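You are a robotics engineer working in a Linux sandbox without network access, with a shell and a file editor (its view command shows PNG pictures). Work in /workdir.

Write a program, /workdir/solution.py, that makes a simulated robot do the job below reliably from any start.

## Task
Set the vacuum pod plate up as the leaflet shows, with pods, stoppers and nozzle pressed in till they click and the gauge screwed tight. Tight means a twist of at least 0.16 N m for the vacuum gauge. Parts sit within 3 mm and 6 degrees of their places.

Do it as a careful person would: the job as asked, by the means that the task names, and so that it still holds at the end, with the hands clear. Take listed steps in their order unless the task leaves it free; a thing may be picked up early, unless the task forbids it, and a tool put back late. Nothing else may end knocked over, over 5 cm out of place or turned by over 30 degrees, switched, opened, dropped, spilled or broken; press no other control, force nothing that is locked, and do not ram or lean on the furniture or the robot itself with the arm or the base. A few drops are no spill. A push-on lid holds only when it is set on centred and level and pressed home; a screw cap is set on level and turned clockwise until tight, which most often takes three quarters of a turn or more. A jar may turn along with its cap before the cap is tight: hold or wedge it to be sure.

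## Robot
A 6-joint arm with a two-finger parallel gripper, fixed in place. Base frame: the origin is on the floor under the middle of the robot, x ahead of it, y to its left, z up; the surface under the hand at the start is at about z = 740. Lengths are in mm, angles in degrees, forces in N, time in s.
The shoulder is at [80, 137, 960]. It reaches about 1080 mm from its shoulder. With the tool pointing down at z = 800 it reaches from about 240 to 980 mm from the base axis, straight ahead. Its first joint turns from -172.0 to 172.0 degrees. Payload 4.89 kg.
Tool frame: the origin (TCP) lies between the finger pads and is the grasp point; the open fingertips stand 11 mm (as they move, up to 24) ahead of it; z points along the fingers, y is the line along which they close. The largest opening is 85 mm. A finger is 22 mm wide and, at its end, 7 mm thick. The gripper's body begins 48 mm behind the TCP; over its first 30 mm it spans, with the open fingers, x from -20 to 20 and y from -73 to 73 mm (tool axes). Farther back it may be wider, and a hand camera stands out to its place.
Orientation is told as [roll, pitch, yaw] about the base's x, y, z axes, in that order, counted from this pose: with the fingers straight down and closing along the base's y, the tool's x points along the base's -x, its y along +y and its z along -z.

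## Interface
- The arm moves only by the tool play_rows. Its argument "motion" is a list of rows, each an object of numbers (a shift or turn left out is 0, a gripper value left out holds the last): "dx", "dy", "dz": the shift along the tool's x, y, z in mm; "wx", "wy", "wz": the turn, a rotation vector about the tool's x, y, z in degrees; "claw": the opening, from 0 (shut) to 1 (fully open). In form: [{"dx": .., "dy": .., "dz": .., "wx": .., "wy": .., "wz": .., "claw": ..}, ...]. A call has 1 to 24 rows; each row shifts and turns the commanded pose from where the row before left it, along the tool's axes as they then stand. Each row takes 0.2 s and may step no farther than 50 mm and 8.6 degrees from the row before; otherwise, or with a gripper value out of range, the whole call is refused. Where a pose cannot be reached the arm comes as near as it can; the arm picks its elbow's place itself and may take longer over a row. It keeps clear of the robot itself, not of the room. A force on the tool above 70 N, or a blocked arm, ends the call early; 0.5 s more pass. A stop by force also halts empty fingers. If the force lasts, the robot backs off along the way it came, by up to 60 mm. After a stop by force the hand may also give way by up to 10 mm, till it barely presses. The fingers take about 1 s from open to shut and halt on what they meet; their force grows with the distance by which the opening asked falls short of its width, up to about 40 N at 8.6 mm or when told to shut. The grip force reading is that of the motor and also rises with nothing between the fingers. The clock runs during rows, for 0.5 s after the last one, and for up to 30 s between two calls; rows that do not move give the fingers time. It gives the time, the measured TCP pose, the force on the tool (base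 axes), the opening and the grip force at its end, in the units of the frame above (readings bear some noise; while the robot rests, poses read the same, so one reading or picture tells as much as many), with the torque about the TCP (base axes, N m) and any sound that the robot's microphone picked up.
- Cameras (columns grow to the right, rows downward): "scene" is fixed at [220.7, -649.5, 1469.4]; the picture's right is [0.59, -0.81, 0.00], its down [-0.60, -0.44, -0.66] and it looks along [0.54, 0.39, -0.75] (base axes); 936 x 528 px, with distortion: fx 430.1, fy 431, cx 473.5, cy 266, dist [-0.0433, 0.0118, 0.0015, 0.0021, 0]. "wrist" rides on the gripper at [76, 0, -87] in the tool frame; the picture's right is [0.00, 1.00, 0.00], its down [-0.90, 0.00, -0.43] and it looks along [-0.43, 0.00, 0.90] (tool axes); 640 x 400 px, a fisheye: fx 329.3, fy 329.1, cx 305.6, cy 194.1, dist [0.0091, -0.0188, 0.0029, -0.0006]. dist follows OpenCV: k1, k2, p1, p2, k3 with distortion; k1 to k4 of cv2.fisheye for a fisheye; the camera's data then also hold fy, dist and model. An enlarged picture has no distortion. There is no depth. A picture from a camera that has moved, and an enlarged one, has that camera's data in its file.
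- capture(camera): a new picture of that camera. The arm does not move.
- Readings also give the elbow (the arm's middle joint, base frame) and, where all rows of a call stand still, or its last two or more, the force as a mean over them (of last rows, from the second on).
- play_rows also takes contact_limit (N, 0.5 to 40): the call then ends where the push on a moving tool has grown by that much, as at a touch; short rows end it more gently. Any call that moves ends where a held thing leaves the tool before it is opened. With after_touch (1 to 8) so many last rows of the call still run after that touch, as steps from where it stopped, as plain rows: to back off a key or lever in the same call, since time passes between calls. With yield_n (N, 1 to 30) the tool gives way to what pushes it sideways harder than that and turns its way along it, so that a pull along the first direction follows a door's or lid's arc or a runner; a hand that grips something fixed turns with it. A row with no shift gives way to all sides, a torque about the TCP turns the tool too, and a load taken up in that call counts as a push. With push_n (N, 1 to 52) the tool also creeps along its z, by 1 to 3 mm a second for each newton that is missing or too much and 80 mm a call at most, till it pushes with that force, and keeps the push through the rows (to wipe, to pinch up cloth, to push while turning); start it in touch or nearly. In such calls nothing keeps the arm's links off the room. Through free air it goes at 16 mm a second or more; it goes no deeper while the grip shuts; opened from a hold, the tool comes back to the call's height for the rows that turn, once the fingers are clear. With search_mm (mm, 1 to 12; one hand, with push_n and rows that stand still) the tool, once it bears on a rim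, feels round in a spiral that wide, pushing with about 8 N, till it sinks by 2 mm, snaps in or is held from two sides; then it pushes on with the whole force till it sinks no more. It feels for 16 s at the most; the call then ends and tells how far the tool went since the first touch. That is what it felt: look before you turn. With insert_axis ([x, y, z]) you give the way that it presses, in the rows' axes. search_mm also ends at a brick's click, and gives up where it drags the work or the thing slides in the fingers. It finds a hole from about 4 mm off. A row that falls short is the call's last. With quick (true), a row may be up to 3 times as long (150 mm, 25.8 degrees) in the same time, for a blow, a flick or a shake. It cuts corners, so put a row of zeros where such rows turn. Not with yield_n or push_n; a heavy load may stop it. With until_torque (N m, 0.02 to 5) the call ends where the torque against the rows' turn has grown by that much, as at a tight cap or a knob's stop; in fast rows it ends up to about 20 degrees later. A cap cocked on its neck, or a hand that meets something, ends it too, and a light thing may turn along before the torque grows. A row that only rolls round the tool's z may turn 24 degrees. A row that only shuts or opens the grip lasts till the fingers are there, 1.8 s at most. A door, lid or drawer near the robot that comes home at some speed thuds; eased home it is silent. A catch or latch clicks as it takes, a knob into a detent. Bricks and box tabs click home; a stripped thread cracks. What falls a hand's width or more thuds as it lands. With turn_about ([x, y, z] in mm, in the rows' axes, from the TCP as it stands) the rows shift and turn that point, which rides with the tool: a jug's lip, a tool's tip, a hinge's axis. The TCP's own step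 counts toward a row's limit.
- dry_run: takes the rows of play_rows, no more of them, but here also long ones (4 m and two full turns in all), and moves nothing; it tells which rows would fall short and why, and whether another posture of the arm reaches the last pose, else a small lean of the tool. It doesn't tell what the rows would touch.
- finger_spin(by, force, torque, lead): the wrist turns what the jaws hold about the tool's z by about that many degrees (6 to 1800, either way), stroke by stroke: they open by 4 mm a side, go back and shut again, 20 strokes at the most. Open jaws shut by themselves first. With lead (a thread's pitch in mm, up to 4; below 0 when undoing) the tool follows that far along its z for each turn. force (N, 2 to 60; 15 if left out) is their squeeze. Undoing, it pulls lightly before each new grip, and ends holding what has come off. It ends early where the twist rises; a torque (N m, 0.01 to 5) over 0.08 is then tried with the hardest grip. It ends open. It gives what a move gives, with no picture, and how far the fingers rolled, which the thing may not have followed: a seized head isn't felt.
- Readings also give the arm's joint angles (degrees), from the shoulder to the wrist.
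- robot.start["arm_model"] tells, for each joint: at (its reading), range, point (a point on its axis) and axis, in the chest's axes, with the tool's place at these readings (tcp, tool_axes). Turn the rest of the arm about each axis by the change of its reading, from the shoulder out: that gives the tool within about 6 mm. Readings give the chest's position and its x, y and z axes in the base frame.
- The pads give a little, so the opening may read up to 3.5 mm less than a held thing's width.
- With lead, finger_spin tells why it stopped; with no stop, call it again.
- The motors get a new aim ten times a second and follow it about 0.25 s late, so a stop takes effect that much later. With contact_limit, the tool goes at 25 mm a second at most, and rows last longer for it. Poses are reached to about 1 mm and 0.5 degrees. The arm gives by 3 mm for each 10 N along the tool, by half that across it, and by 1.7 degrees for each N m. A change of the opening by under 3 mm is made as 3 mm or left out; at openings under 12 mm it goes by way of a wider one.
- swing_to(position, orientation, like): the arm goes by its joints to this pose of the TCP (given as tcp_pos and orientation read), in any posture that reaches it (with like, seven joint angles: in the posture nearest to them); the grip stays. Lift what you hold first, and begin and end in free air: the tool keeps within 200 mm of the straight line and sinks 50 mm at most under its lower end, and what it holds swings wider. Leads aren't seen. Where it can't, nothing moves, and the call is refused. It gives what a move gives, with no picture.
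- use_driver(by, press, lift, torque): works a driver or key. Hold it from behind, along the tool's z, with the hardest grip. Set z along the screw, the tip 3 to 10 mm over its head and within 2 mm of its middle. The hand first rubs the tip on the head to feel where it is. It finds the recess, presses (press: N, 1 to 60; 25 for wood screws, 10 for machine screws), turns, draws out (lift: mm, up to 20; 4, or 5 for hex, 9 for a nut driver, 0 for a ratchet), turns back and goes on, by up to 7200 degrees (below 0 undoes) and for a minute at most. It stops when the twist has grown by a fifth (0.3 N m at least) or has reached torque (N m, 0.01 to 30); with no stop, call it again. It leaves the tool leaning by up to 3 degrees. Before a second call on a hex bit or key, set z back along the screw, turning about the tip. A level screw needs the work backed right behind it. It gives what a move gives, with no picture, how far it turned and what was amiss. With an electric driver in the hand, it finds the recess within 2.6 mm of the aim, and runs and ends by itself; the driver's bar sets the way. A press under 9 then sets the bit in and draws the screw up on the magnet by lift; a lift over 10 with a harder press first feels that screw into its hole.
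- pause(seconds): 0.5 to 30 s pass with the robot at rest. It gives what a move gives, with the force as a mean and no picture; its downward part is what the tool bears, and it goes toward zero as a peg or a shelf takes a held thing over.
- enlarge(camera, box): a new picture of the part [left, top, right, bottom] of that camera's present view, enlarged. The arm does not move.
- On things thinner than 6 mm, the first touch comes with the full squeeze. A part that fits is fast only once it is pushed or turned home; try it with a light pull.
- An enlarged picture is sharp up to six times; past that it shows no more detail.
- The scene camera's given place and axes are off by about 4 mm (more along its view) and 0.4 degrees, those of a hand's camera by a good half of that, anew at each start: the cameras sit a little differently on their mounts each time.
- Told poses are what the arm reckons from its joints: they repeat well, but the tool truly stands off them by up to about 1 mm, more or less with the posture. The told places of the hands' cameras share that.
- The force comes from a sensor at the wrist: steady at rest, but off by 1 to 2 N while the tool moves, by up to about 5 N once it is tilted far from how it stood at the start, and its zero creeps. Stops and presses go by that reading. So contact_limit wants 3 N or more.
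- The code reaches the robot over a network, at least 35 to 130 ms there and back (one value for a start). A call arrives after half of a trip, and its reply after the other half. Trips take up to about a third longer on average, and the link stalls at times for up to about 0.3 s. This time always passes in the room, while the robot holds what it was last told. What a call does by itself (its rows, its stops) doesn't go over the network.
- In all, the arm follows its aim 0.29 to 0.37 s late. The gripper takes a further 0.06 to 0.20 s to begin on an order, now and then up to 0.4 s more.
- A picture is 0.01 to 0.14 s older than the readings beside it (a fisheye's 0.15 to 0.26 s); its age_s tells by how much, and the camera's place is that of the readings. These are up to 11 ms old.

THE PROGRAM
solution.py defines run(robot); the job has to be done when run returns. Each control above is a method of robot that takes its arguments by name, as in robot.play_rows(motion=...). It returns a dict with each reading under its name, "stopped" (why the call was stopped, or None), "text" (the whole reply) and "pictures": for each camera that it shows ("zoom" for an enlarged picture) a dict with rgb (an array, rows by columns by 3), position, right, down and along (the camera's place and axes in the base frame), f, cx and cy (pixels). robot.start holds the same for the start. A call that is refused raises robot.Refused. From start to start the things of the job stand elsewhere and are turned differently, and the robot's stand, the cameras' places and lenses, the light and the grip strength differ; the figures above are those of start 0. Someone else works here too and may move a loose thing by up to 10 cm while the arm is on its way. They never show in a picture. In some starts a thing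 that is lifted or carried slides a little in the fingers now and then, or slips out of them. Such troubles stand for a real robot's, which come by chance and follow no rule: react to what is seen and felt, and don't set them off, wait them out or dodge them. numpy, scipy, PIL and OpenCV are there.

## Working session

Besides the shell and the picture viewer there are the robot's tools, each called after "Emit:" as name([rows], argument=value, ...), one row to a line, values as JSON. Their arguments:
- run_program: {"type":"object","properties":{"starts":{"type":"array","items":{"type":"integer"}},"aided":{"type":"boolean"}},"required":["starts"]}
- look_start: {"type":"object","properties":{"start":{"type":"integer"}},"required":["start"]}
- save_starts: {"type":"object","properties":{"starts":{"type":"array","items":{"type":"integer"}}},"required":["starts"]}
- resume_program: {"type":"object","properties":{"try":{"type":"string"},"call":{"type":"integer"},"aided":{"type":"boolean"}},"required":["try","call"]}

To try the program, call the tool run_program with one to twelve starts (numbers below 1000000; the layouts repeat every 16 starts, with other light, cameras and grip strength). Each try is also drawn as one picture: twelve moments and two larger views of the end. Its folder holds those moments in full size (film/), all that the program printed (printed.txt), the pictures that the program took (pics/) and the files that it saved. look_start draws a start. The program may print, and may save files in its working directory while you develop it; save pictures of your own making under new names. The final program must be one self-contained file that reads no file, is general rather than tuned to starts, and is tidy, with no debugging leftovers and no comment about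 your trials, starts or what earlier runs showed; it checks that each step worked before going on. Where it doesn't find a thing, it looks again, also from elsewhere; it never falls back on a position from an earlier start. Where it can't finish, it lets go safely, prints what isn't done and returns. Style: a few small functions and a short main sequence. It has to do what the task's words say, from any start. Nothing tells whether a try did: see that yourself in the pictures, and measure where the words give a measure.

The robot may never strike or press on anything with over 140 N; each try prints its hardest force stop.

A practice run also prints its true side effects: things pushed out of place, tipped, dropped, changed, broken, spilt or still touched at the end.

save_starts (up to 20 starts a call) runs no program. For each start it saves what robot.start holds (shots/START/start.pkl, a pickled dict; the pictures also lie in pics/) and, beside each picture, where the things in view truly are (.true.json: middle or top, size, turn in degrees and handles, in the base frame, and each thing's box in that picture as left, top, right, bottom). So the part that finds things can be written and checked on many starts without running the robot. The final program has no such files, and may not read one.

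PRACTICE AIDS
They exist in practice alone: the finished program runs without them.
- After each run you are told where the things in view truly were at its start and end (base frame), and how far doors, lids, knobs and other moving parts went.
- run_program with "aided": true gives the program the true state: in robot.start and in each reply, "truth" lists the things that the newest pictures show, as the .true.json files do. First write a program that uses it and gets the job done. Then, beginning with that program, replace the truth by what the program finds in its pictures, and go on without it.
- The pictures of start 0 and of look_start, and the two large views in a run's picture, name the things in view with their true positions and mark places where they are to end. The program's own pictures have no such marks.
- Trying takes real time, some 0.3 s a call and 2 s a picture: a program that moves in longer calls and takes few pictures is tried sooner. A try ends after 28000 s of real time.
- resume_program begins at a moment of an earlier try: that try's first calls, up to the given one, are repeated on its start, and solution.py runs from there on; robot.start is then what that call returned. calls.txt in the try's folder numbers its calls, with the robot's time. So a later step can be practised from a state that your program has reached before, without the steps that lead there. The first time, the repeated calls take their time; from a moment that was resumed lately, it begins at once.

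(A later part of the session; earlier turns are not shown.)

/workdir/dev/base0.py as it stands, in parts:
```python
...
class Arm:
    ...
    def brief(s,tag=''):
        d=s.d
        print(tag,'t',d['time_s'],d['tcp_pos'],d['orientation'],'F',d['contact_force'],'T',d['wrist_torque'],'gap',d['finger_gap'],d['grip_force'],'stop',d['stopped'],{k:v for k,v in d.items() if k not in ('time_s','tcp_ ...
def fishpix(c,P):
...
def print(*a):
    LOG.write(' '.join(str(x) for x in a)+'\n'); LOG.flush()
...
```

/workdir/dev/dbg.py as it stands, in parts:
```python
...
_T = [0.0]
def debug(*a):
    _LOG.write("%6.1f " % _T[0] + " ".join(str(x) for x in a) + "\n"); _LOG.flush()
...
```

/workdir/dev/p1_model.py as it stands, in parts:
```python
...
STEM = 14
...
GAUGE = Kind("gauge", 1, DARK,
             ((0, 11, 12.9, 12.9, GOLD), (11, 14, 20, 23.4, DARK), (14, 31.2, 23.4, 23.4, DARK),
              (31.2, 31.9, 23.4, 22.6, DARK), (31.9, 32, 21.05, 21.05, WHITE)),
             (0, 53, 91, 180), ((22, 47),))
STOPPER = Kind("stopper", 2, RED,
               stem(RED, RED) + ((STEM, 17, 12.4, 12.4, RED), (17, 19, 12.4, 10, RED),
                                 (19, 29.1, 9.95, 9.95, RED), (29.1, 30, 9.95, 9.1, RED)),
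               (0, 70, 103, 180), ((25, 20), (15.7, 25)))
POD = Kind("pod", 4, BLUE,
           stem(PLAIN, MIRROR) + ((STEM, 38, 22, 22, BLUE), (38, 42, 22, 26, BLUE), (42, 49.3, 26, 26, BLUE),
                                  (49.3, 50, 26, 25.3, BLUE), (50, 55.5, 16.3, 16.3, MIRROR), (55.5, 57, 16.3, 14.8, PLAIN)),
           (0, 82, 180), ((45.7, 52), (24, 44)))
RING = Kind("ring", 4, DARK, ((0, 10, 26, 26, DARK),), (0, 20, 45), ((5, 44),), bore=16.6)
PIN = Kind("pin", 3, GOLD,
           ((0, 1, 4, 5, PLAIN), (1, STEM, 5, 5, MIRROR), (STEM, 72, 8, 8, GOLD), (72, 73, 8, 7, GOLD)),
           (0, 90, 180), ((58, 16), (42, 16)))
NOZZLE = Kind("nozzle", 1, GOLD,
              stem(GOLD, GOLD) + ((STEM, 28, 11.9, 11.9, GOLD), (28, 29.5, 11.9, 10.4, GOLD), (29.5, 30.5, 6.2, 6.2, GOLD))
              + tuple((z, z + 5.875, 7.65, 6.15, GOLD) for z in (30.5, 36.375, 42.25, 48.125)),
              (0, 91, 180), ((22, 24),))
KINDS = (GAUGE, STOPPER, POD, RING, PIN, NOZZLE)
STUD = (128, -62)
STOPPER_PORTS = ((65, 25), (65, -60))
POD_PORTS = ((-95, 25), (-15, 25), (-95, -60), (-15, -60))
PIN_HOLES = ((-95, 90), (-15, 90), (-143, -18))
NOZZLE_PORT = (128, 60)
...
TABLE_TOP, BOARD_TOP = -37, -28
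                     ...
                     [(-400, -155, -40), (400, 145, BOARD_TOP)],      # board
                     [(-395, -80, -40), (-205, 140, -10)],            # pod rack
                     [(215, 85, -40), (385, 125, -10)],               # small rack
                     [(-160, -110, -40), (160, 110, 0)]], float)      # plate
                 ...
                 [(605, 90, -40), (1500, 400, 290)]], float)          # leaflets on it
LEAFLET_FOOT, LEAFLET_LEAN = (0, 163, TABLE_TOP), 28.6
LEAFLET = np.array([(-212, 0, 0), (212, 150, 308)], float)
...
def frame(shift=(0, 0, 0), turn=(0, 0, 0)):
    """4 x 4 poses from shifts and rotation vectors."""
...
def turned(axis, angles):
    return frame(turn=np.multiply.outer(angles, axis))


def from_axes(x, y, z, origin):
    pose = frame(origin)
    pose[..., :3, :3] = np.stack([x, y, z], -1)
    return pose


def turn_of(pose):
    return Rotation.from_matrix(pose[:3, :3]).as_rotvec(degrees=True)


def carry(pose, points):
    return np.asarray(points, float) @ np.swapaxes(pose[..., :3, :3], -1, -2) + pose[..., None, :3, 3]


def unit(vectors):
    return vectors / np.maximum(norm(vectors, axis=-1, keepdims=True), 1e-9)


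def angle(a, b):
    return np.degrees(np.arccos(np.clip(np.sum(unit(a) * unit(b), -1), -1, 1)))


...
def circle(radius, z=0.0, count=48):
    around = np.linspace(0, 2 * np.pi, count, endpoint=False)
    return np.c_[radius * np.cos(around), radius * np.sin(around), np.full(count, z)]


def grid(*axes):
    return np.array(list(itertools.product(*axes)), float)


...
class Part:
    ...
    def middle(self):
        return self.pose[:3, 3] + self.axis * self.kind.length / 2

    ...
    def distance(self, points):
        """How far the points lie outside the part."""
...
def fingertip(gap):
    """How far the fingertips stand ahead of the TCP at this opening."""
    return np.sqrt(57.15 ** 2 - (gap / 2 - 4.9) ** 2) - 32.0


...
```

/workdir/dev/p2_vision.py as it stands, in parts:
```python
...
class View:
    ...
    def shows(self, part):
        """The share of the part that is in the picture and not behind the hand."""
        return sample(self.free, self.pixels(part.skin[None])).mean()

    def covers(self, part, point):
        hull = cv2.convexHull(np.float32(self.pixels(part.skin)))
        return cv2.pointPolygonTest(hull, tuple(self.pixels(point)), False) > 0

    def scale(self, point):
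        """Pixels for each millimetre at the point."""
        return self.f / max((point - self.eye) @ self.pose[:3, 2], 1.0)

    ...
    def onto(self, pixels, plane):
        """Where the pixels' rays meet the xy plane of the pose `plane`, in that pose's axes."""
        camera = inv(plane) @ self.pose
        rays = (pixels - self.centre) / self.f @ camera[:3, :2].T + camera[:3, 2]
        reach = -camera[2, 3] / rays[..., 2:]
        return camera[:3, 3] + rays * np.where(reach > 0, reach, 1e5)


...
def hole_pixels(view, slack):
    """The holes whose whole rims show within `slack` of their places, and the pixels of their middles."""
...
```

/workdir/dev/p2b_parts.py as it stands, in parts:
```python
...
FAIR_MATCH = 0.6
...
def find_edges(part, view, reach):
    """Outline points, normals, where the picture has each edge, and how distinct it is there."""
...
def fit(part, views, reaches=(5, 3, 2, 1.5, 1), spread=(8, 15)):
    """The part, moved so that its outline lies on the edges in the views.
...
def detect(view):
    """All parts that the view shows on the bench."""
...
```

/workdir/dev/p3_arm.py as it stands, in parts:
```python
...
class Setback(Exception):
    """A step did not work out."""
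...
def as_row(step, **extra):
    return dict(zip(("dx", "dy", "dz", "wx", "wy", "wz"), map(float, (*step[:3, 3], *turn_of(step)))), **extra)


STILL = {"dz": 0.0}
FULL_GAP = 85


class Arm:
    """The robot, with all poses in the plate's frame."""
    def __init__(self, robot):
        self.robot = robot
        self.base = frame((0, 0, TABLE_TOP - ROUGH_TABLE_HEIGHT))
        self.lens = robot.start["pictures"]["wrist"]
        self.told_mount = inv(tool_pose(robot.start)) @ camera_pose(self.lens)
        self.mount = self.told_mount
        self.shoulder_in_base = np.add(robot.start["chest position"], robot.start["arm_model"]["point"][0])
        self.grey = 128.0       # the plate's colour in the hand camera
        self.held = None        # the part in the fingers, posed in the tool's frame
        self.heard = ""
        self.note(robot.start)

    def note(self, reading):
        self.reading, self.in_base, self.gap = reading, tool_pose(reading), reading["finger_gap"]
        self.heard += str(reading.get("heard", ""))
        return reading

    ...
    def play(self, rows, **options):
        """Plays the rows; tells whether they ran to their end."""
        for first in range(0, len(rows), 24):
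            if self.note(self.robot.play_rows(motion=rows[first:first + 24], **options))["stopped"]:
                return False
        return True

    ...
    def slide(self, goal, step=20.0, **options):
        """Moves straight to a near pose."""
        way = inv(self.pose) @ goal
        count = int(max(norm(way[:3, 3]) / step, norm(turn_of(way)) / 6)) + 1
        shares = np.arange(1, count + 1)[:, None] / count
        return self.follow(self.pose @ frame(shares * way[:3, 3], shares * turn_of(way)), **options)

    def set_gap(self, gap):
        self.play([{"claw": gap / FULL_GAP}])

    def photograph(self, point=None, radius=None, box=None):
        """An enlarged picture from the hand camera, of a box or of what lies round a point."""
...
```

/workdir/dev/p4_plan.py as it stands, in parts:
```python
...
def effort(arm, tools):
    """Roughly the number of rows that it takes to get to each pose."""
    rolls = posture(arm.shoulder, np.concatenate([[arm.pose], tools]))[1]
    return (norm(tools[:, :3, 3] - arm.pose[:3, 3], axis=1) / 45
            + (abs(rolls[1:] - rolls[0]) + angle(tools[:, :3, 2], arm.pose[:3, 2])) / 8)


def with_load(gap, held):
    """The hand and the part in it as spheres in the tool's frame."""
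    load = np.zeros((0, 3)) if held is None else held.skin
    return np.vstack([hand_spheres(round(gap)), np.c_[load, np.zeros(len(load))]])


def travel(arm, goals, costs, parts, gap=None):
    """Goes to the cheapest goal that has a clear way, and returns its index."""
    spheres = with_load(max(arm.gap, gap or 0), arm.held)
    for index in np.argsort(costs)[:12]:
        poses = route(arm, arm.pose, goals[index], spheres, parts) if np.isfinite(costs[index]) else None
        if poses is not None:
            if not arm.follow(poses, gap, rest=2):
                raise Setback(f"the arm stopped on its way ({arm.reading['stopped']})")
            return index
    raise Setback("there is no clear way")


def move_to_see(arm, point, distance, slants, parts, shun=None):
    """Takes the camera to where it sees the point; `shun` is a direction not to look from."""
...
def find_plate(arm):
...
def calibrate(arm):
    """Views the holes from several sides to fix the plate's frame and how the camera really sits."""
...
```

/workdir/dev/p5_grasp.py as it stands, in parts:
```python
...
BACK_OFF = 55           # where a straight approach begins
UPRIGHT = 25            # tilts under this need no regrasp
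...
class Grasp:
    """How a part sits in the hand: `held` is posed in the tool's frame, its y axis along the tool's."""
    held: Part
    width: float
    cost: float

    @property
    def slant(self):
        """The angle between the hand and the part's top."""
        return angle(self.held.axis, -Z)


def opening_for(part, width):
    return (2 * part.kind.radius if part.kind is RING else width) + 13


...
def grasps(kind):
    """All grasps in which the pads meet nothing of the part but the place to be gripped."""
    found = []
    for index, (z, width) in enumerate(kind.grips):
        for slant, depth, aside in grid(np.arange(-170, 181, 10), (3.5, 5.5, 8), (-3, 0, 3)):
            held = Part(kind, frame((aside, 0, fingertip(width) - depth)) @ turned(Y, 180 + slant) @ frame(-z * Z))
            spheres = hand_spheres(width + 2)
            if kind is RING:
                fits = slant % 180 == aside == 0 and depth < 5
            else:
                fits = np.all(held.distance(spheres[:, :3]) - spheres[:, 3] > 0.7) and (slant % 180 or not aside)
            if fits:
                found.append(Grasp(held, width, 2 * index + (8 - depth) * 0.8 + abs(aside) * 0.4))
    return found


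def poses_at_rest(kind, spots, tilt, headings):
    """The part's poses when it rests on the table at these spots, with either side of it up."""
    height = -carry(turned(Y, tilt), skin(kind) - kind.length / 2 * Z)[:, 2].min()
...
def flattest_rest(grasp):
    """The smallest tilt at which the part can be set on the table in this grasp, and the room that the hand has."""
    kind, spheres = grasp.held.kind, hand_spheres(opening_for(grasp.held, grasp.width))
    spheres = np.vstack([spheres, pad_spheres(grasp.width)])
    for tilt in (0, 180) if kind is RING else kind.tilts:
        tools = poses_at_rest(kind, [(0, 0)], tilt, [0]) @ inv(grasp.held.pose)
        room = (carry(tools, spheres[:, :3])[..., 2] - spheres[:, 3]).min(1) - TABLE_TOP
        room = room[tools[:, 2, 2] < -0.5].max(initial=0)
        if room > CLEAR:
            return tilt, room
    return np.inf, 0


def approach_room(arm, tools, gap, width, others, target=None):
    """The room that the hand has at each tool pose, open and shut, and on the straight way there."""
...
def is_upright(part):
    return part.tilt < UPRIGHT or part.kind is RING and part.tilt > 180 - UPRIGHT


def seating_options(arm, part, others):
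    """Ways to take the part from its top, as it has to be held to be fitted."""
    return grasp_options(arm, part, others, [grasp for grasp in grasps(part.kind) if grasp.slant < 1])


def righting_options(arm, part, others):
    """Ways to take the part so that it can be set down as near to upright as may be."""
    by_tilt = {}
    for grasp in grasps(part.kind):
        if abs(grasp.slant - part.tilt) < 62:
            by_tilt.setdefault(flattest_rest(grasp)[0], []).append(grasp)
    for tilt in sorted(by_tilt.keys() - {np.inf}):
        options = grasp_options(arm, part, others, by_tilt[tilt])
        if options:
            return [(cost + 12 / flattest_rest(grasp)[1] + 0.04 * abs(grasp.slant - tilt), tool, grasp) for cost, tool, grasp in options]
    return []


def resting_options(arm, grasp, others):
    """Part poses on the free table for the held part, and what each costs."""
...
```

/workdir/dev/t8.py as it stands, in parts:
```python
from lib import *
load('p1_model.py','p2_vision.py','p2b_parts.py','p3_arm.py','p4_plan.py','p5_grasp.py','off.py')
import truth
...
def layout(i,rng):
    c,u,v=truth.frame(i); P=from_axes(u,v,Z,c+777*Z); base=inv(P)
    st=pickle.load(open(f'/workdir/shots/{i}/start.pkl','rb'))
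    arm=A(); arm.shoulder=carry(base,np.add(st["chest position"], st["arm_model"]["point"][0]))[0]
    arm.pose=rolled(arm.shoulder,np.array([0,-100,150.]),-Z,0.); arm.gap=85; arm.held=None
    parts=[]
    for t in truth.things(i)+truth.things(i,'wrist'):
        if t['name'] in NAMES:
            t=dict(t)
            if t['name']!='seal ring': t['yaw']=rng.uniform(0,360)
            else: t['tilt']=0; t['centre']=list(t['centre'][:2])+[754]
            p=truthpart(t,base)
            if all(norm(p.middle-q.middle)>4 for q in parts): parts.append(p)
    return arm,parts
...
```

View /tmp/m.png

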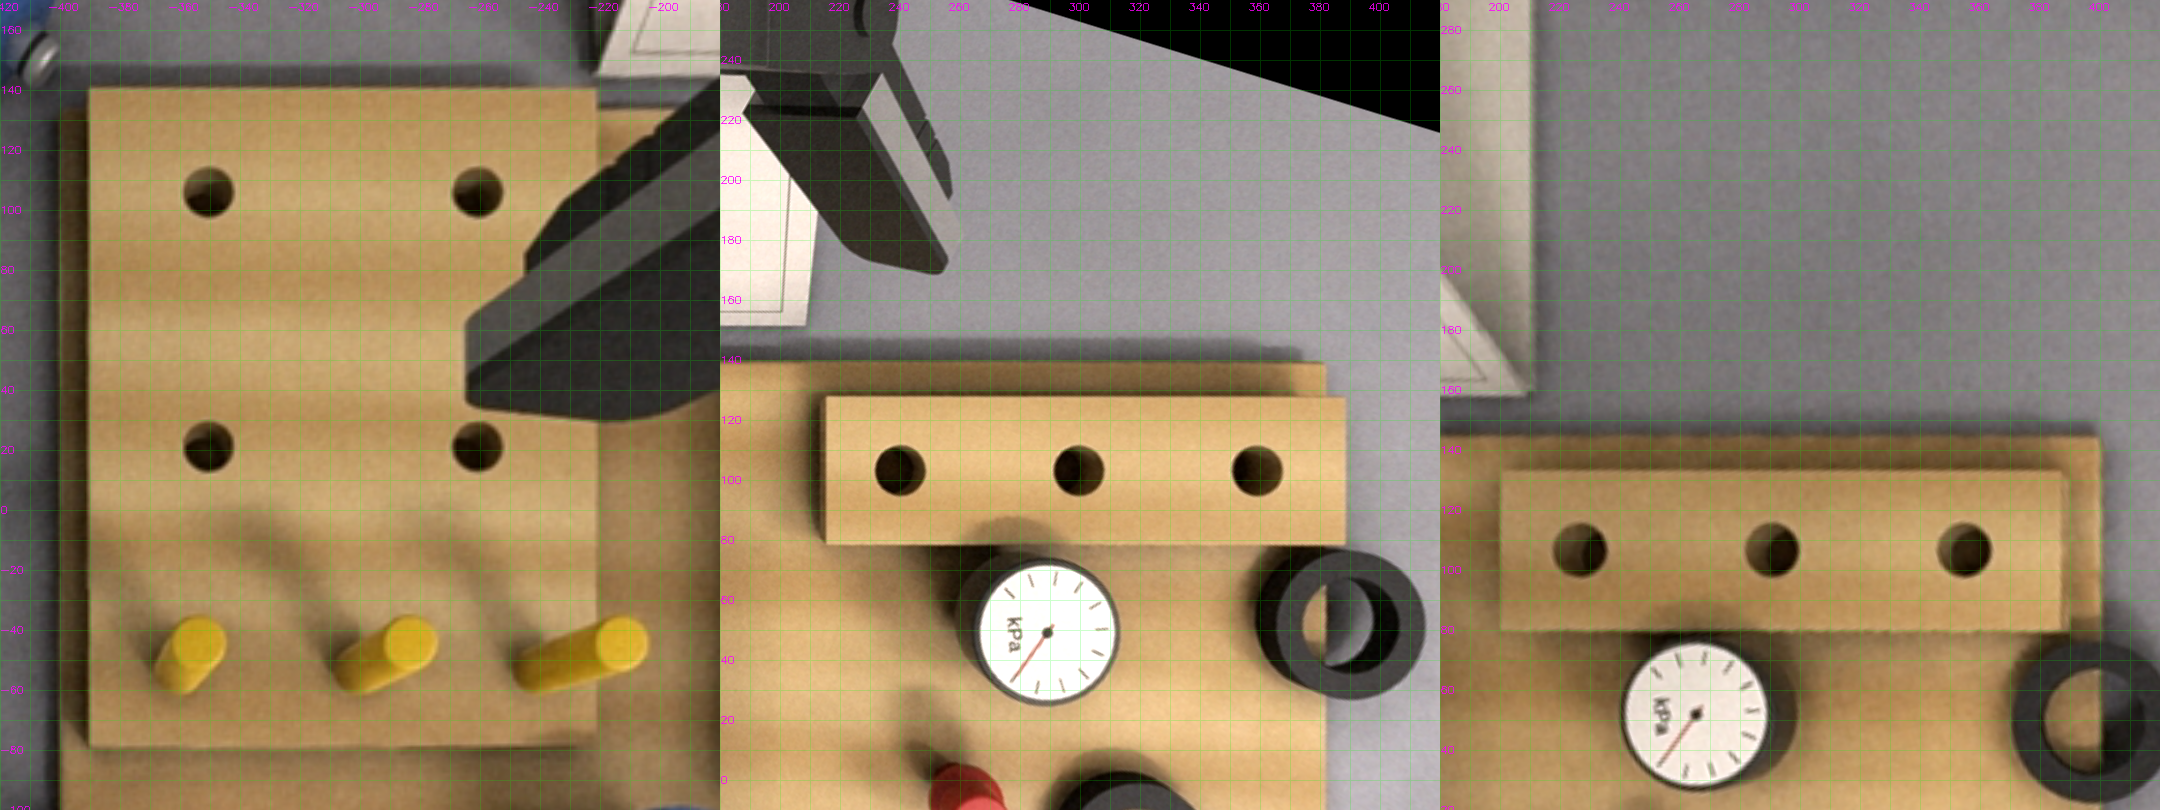

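```bash
cd /workdir/dev; python3 - <<'EOF'
s=open('p1_model.py').read()
s=s.replace("[(-395, -80, -40), (-205, 140, -10)]","[(-390, -80, -40), (-220, 140, -10)]").replace("[(215, 85, -40), (385, 125, -10)]","[(215, 79, -40), (390, 129, -10)]")
s=s.replace("(0, 163, TABLE_TOP)","(0, 159, TABLE_TOP)")
open('p1_model.py','w').write(s)
s=open('p5_grasp.py').read()
s=s.replace('''abs(aside) * 0.4))
    return found''','''abs(aside) * 0.4))
    if kind not in (RING, PIN):
        for side, depth in grid((-90, 90), (5.5, 8)):
            pose = frame((fingertip(kind.length) - depth) * Z) @ turned(X, side) @ turned(Z, 90) @ frame(-kind.length / 2 * Z)
            found.append(Grasp(Part(kind, pose), kind.length, 12 - depth))
    return found''')
s=s.replace('''    """All grasps in which the pads meet nothing of the part but the place to be gripped."""''','''    """Grasps across the part in which the pads meet only the place to be gripped, and grasps end to end."""''')
s=s.replace('''"""How a part sits in the hand: `held` is posed in the tool's frame, its y axis along the tool's."""''','''"""How a part sits in the hand: `held` is posed in the tool's frame."""''')
s=s.replace("if grasp.slant < 1])","if grasp.slant % 180 < 1 + 0 * part.tilt and (grasp.slant < 1) == (part.tilt < 90)])")
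s=s.replace("[grasp for grasp in grasps(part.kind) if grasp.slant % 180 < 1 + 0 * part.tilt and (grasp.slant < 1) == (part.tilt < 90)]","[grasp for grasp in grasps(part.kind) if grasp.slant < 1]")
s=s.replace("return part.tilt < UPRIGHT or part.kind is RING and part.tilt > 180 - UPRIGHT","return part.tilt < UPRIGHT or part.kind is RING")
s=s.replace("fits = slant % 180 == aside == 0 and depth < 5","fits = slant == aside == 0 and depth < 5")
s=s.replace("for tilt in (0, 180) if kind is RING else kind.tilts:","for tilt in kind.tilts:")
open('p5_grasp.py','w').write(s)
s=open('p3_arm.py').read()
s=s.replace('''        self.held = None        # the part in the fingers, posed in the tool's frame
''','''        self.grasp = None       # what the fingers hold, and how
''')
open('p3_arm.py','w').write(s)
s=open('p4_plan.py').read()
s=s.replace('''def with_load(gap, held):
    """The hand and the part in it as spheres in the tool's frame."""
    load = np.zeros((0, 3)) if held is None else held.skin''','''def with_load(gap, grasp):
    """The hand and the part in it as spheres in the tool's frame."""
    load = grasp.held.skin if grasp else np.zeros((0, 3))''').replace("arm.held)","arm.grasp)")
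open('p4_plan.py','w').write(s)
EOF
cat > p6_bench.py <<'EOF'


# ---------------------------------------------------------------- keeping track of the parts

SURVEY_SPOTS = grid((-440, -220, 0, 220, 440), (-210, 0, 200), (-25,))


class Bench:
    """Where the loose parts lie, and which places on the plate are done."""

    def __init__(self):
        self.loose = []
        self.fitted = {}

    @property
    def parts(self):
        return self.loose + list(self.fitted.values())

    def besides(self, part):
        return [other for other in self.parts if other is not part]

    def nearest(self, kind, point, within=np.inf):
        near = [part for part in self.loose if part.kind is kind and norm(part.middle - point) < within]
        return min(near, key=lambda part: norm(part.middle - point), default=None)

    def missing(self, kind):
        return kind.count - sum(part.kind is kind for part in self.parts)

    def observe(self, view):
        """Brings the list of loose parts up to date with a picture."""
        for part in self.loose:
            if view.shows(part) > 0.95 and not any(view.covers(other, part.middle) for other in self.besides(part)):
                part.match *= 0.7
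        for seen in detect(view):
            if any(part.kind.colour == seen.kind.colour and view.covers(part, seen.middle) for part in self.fitted.values()):
                continue
            known = self.nearest(seen.kind, seen.middle, 20)
            if known:
                self.loose.remove(known)
                other_view = max(known.views, key=lambda old: parallax(old, view, seen.middle) * old.scale(seen.middle), default=view)
                both = max((fit(start, [other_view, view]) for start in (known, seen)), key=lambda part: part.match)
                seen = both if both.match > max(FAIR_MATCH, 0.8 * seen.match) else seen
            self.loose.append(seen)
        for part in sorted(self.loose, key=lambda part: part.match):
            if part.match < 0.25 or self.missing(part.kind) < 0:
                self.loose.remove(part)
        debug("observed", [(p.kind.name, p.middle.round().tolist(), round(p.tilt), round(p.match, 2), len(p.views)) for p in self.loose if view in p.views])


def parallax(a, b, point):
    return angle(a.eye - point, b.eye - point)


def survey(arm, bench, kinds, first=None):
    """Looks over the bench, beginning near `first`, till all parts of these kinds are known."""
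    for slants in ([0, 15, -15, 30], [-28, 28, -15, 15, 40]):
        spots = [] if first is None else [np.r_[first[:2], -25]]
        spots += [spot for spot in SURVEY_SPOTS if abs(spot[0]) > 100 or spot[1] < 100]
        here = arm.pose[:3, 3] if first is None else first
        while spots and any(bench.missing(kind) for kind in kinds):
            here = spots.pop(np.argmin([norm(spot - here) for spot in spots]))
            try:
                move_to_see(arm, here, 370, slants, bench.parts)
            except Setback:
                continue
            bench.observe(arm.photograph(here, 280))


def look_at(arm, bench, point, last=None):
    """A close picture of what lies round the point, from another side than the last one."""
    move_to_see(arm, point, 250, [22, -22, 10, -10, 35], bench.parts, last and last.eye - point)
    return arm.photograph(point, 125)


def measure(arm, bench, part):
    """The part's pose from two close pictures that agree."""
    kind, point, views = part.kind, part.middle, []
    for _ in range(5):
        views.append(look_at(arm, bench, point, views[-1] if views else None))
        bench.observe(views[-1])
        part = bench.nearest(kind, point, 130)
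        if part is None:
            break
        point = part.middle
        if len(part.views) == 2 and set(part.views) <= set(views) and parallax(*part.views, point) > 20:
            return part
    if part:
        bench.loose.remove(part)
    raise Setback(f"the {kind.name} is not where it was")
EOF
cat > p7_skills.py <<'EOF'


# ---------------------------------------------------------------- taking and setting down

def shifted(pose, shift):
    return frame(shift) @ pose


def pick(arm, bench, part, options):
    """Takes the part in the cheapest of the options and lifts it clear."""
    costs, tools, wanted = zip(*options)
    tools = np.array(tools)
    openings = [opening_for(part, grasp.width) for grasp in wanted]
    index = travel(arm, tools @ frame(-BACK_OFF * Z), np.array(costs), bench.parts, max(openings))
    grasp = wanted[index]
    debug("pick", part.kind.name, part.middle, round(part.tilt), "slant", round(grasp.slant), grasp.width, "cost", round(costs[index], 1), "tool", tools[index][:3, 2])
    arm.set_gap(openings[index])
    view = arm.photograph(part.middle, 55)
    now = fit(part, [view], (3, 2, 1), (2, 3))
    debug("  check", round(now.match, 2), now.middle - part.middle, round(angle(now.axis, part.axis), 1), round(view.shows(part), 2))
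    if now.match < 0.5 or norm(now.middle - part.middle) > 4:
        raise Setback(f"the {part.kind.name} has moved")
    tool = shifted(tools[index], fit(part, [*part.views, view], (2, 1)).middle - part.middle)
    arm.slide(tool, contact_limit=7)
    short = (inv(arm.pose) @ tool)[2, 3]
    if short < 2.5:
        arm.set_gap(grasp.width if part.kind is RING else 0)
        arm.play([STILL])
    debug("  grip", round(short, 1), arm.gap, arm.reading["grip_force"], arm.reading["contact_force"])
    if short >= 2.5 or not -4 < arm.gap - grasp.width < 3:
        let_go(arm, openings[index])
        raise Setback(f"the fingers did not get hold of the {part.kind.name}")
    bench.loose.remove(part)
    arm.grasp = grasp
    if not arm.slide(shifted(arm.pose, 45 * Z), step=12):
        raise Setback(f"the {part.kind.name} could not be lifted")


def let_go(arm, gap):
    arm.grasp = None
    arm.set_gap(gap)
    arm.slide(arm.pose @ frame(-BACK_OFF * Z), step=14)


def sight_held(arm):
    """Finds how the part sits in the fingers by now."""
    grasp, kind = arm.grasp, arm.grasp.held.kind
    held = grasp.held.pose
    if kind is RING:
        held = held @ np.diag([1, arm.gap / (2 * kind.radius) / norm(held[:3, 1]), 1, 1])
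    view = arm.photograph(carry(arm.pose, grasp.held.middle)[0], 22 + kind.length / 2 + kind.radius / 2)
    fits = []
    for turn, shift in ((0, 0), (0, 7), (-15, 0), (15, 0), (-15, 7), (15, 7), (-35, 3), (35, 3), (-60, 3), (60, 3)):
        pivot = frame((fingertip(arm.gap) - 6) * Z)
        guess = Part(kind, arm.pose @ frame(shift * Z) @ pivot @ turned(Y, turn) @ inv(pivot) @ held)
        fits.append(fit(guess, [view], spread=(3, 6)))
        if fits[-1].match > 0.72 and len(fits) == 1:
            break
    best = max(fits, key=lambda part: part.match)
    now = Part(kind, inv(arm.pose) @ best.pose)
    debug("  in hand", round(best.match, 2), len(fits), now.middle - grasp.held.middle, turn_of(frame(turn=np.degrees(np.cross(grasp.held.axis, now.axis)))), "gap", arm.gap)
    keep("held", view, best)
    if best.match < 0.45:
        raise Setback(f"the {kind.name} is not to be seen in the fingers")
    arm.grasp = Grasp(Part(kind, from_axes(*unit(now.pose[:3, :3].T), now.pose[:3, 3])), grasp.width, grasp.cost)


def set_down(arm, bench):
    """Sets the held part on the free table, as near to upright as its grasp allows."""
    sight_held(arm)
    places, costs = resting_options(arm, arm.grasp, bench.parts)
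    place = places[travel(arm, shifted(places @ inv(arm.grasp.held.pose), 30 * Z), costs, bench.parts)]
    sight_held(arm)
    grasp = arm.grasp
    tool = place @ inv(grasp.held.pose)
    arm.slide(shifted(tool, 6 * Z))
    arm.slide(shifted(tool, -3 * Z), step=1.5, contact_limit=3.5)
    part = Part(grasp.held.kind, arm.pose @ grasp.held.pose)
    debug("  set down", part.middle, round(part.tilt), "dz", (arm.pose - tool)[2, 3].round(1), arm.reading["stopped"], arm.reading["contact_force"])
    let_go(arm, opening_for(part, grasp.width))
    bench.loose.append(part)
    return part


def make_room(arm, bench, part):
    """Moves a neighbour away that keeps the fingers from the part."""
    for other in sorted(bench.loose, key=lambda other: other.distance(part.middle)):
        if other is not part and other.distance(part.middle) < 90 and righting_options(arm, other, bench.besides(other)):
            other = measure(arm, bench, other)
            options = righting_options(arm, other, bench.besides(other))
            if options:
                pick(arm, bench, other, options)
                set_down(arm, bench)
                return
    raise Setback(f"the fingers cannot get at the {part.kind.name}")


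def fetch(arm, bench, kind, place):
    """Gets a part of that kind into the hand by its top; one that lies is first stood up."""
    if not bench.nearest(kind, place):
        survey(arm, bench, [kind])
    choice = [part for part in bench.loose if part.kind is kind]
    if not choice:
        raise Setback(f"no {kind.name} is to be found")
    part = min(choice, key=lambda part: norm(part.middle - place) + 3 * part.tilt + 300 * bench.troubles(part))
    for _ in range(6):
        part = measure(arm, bench, part)
        others = bench.besides(part)
        options = seating_options(arm, part, others) if is_upright(part) else []
        if options:
            return pick(arm, bench, part, options)
        options = righting_options(arm, part, others)
        if options:
            pick(arm, bench, part, options)
            part = set_down(arm, bench)
        else:
            make_room(arm, bench, part)
    raise Setback(f"the {kind.name} will not stand up")


# ---------------------------------------------------------------- fitting

@dataclass(frozen=True)
class Step:
    kind: Kind
    xy: tuple
    foot: float     # the height of the part's lower end when it is home
    entry: float    # and where it first meets the work

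    @property
    def home(self):
        return Part(self.kind, frame((*self.xy, self.foot)))


STEPS = ([Step(GAUGE, STUD, 5, 15)]
         + [Step(STOPPER, xy, -STEM, 0) for xy in STOPPER_PORTS]
         + [Step(POD, xy, -STEM, 0) for xy in POD_PORTS]
         + [Step(RING, xy, 36, 43) for xy in POD_PORTS]
         + [Step(PIN, xy, -STEM, 0) for xy in PIN_HOLES]
         + [Step(NOZZLE, NOZZLE_PORT, -STEM, 0)])
HOVER = 65


def foot_height(arm):
    return (arm.pose @ arm.grasp.held.pose)[2, 3]


def line_up(arm, bench, step):
    """Brings the held part over its place, upright; returns the tool's pose for it when it is home."""
    grasp, others = arm.grasp, bench.parts
    around = [part for part in others if norm(part.middle[:2] - step.xy) > 10]
    homes = step.home.pose @ turned(Z, np.arange(0, 360, 10))
    tools = homes @ inv(grasp.held.pose)
    room = approach_room(arm, tools, opening_for(grasp.held, grasp.width), grasp.width, around)
    lift = (step.entry - step.foot + HOVER) * Z
    costs = np.where(room > 0, 0.15 * effort(arm, tools) + 30 / np.maximum(room, 0.1), np.inf)
    home = homes[travel(arm, shifted(tools, lift), costs, others)]
    holes, pixels = hole_pixels(view := arm.photograph(np.array([*step.xy, 0]), 120), 8)
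    offset = np.median(view.onto(pixels, frame()) - holes, 0) if len(holes) else np.zeros(3)
    debug("  holes", len(holes), offset, (view.onto(pixels, frame()) - holes)[:, :2].round(1).tolist())
    sight_held(arm)
    if arm.grasp.slant > UPRIGHT:
        raise Setback(f"the {step.kind.name} has turned in the fingers")
    return shifted(home, offset) @ inv(arm.grasp.held.pose)


def lower(arm, step, tool):
    """Lowers the part into its place till it meets resistance."""
    if not arm.slide(shifted(tool, (step.entry - step.foot + 5) * Z), step=15, rest=1):
        raise Setback(f"the {step.kind.name} did not get to its place")
    arm.slide(shifted(tool, (step.entry - step.foot + 4) * Z), rest=1)
    arm.slide(shifted(tool, -1.5 * Z), step=2.5, contact_limit=7)
    debug("  lowered", foot_height(arm).round(1), (arm.pose - tool)[:3, 3], arm.reading["contact_force"], arm.reading["stopped"])


def feel_in(arm, force):
    down = arm.pose[:3, :3].T @ -Z
    arm.play([STILL] * 3, push_n=force, search_mm=4, insert_axis=down.tolist())
    debug("  felt", foot_height(arm).round(1), arm.reading["stopped"], arm.heard)


def push_home(arm):
    """Pushes down, harder each time, till there is a click; tells whether there was."""
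    down, start = arm.pose[:3, :3].T @ -Z, arm.pose[2, 3]
    for depth in (10, 3, 3, 3):
        if "snap" in arm.heard or start - arm.pose[2, 3] > 5.5:
            break
        arm.play([as_row(frame(down * depth / 4))] * 4 + [STILL] * 2)
        debug("  push", (start - arm.pose[2, 3]).round(1), arm.reading["contact_force"], arm.heard)
    arm.play([as_row(frame(-down * max(arm.reading["contact_force"][2], 0) / STIFFNESS / 2))] * 2)
    debug("  eased", (start - arm.pose[2, 3]).round(1), arm.reading["contact_force"])
    return "snap" in arm.heard


def press_on_top(arm, step):
    """Presses a part that stands in its port with the shut fingertips."""
    top = step.foot + step.kind.length
    tool = from_axes(*arm.pose[:3, :3].T, (*step.xy, top + fingertip(0)))
    arm.slide(shifted(tool, 25 * Z), gap=0, rest=5)
    arm.slide(shifted(tool, -2 * Z), step=3, contact_limit=5)
    clicked = push_home(arm)
    arm.slide(shifted(tool, BACK_OFF * Z))
    return clicked


def screw_on(arm):
    for _ in range(4):
        arm.note(arm.robot.finger_spin(by=720, force=30, torque=0.25, lead=1.5))
        debug("  spun", arm.reading["text"][-420:].replace("\n", " | "), arm.pose[:3, 3])
        if "torque asked" in arm.reading["text"]:
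            return True
    return False


def install(arm, bench, step):
    """Fits the held part in its place and lets go of it."""
    kind = step.kind
    for attempt in range(3):
        tool = line_up(arm, bench, step)
        arm.heard = ""
        if kind is RING:
            arm.slide(shifted(tool, (step.entry - step.foot + 5) * Z), step=15, rest=1)
            arm.slide(shifted(tool, (step.entry - step.foot - 0.5) * Z), step=3, contact_limit=4)
            break
        lower(arm, step, tool)
        reached = step.entry - (3 if kind is GAUGE else 10)
        if foot_height(arm) > reached:
            feel_in(arm, 12)
        if foot_height(arm) <= reached:
            break
        arm.slide(shifted(arm.pose, 40 * Z))
    else:
        raise Setback(f"the {kind.name} does not go into its place")
    fast = screw_on(arm) if kind is GAUGE else kind in (RING, PIN) or push_home(arm)
    let_go(arm, opening_for(arm.grasp.held, arm.grasp.width))
    bench.fitted[step] = step.home
    if not fast and not (kind is not GAUGE and press_on_top(arm, step)):
        raise Setback(f"the {kind.name} is not fast")


def check(arm, bench, step):
    """Measures the part in its place; one that is not home counts as loose again."""
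    views = [look_at(arm, bench, step.home.middle)]
    views.append(look_at(arm, bench, step.home.middle, views[0]))
    part = fit(step.home, views)
    debug("  checked", step.kind.name, round(part.match, 2), part.middle - step.home.middle, round(part.tilt, 1))
    keep("check", views[0], part); keep("check", views[1], part)
    if part.match > 0.5 and norm(part.middle - step.home.middle) < 2.2 and part.tilt < 4.5:
        return
    del bench.fitted[step]
    for view in views:
        bench.observe(view)
    raise Setback(f"the {step.kind.name} does not sit right")


def recover(arm, bench):
    """Gets back to an empty hand with free space round it."""
    if arm.grasp:
        kind, below = arm.grasp.held.kind, arm.pose[:3, 3]
        try:
            set_down(arm, bench)
        except Setback:
            arm.grasp = None
            arm.set_gap(FULL_GAP)
            survey(arm, bench, [kind], below)


def run(robot):
    arm, bench = Arm(robot), Bench()
    find_plate(arm)
    calibrate(arm)
    survey(arm, bench, KINDS)
    debug("missing", [(k.name, bench.missing(k)) for k in KINDS if bench.missing(k)])
    for step in STEPS:
        for _ in range(5):
            try:
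                debug("STEP", step.kind.name, step.xy)
                fetch(arm, bench, step.kind, step.home.middle)
                install(arm, bench, step)
                check(arm, bench, step)
                break
            except Setback as setback:
                debug("SETBACK", setback)
                recover(arm, bench)
        else:
            print("not done:", step.kind.name, step.xy)
            return
EOF
python3 - <<'EOF'
s=open('/workdir/dev/p6_bench.py').read()
s=s.replace('''    def missing(self, kind):''','''    def troubles(self, part):
        return 0

    def missing(self, kind):''')
open('/workdir/dev/p6_bench.py','w').write(s)
s=open('/workdir/dev/p3_arm.py').read()
s=s.replace("FULL_GAP = 85\n","FULL_GAP = 85\nSTIFFNESS = 2.4     # N for each mm that the tool is held back\n")
open('/workdir/dev/p3_arm.py','w').write(s)
EOF
cat >> dbg.py <<'EOF'

_N = [0]
def keep(name, view, part=None):
    im = np.clip(view.rgb * 125, 0, 255).astype(np.uint8).copy()
    im[cv2.morphologyEx(view.free, cv2.MORPH_GRADIENT, np.ones((2, 2))) > 0] = (0, 200, 255)
    if part is not None:
        pts, n, seen, dist = find_edges(part, view, 1.5)
        if len(pts) >= 10:
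            for a, b, dd in zip(view.pixels(carry(part.pose, pts)), seen, dist):
                cv2.circle(im, np.int32(a * 16), 20, (0, 255, 0) if dd > .5 and norm(a - b) / view.scale(part.middle) < .5 else (255, 0, 255), -1, cv2.LINE_AA, 4)
    _N[0] += 1
    cv2.imwrite("k%03d_%s_%d.jpg" % (_N[0], name, _T[0]), im[..., ::-1])
EOF
cat > b.sh <<'EOF'
#!/bin/bash
cd /workdir/dev; ./mk.sh p1_model.py p2_vision.py p2b_parts.py p3_arm.py p4_plan.py p5_grasp.py p6_bench.py p7_skills.py dbg.py "$@"; cd /tmp; python3 -c "exec(open('/workdir/solution.py').read())"; wc -l /workdir/solution.py
EOF
chmod +x b.sh; ./b.sh; sed -i 's/arm.held=None/arm.grasp=None/' t8.py; python3 t8.py 0 | grep -E "NONE|w (54|57|30|32) "
```

```text
1441 /workdir/solution.py
   NONE nozzle [264.  64. -16.] t91 a153
   NONE nozzle [268.  63. -16.] t91 a-9
   NONE stopper [358.  55. -16.] t70 a154
   NONE stopper [242. 224. -25.] t70 a45
```

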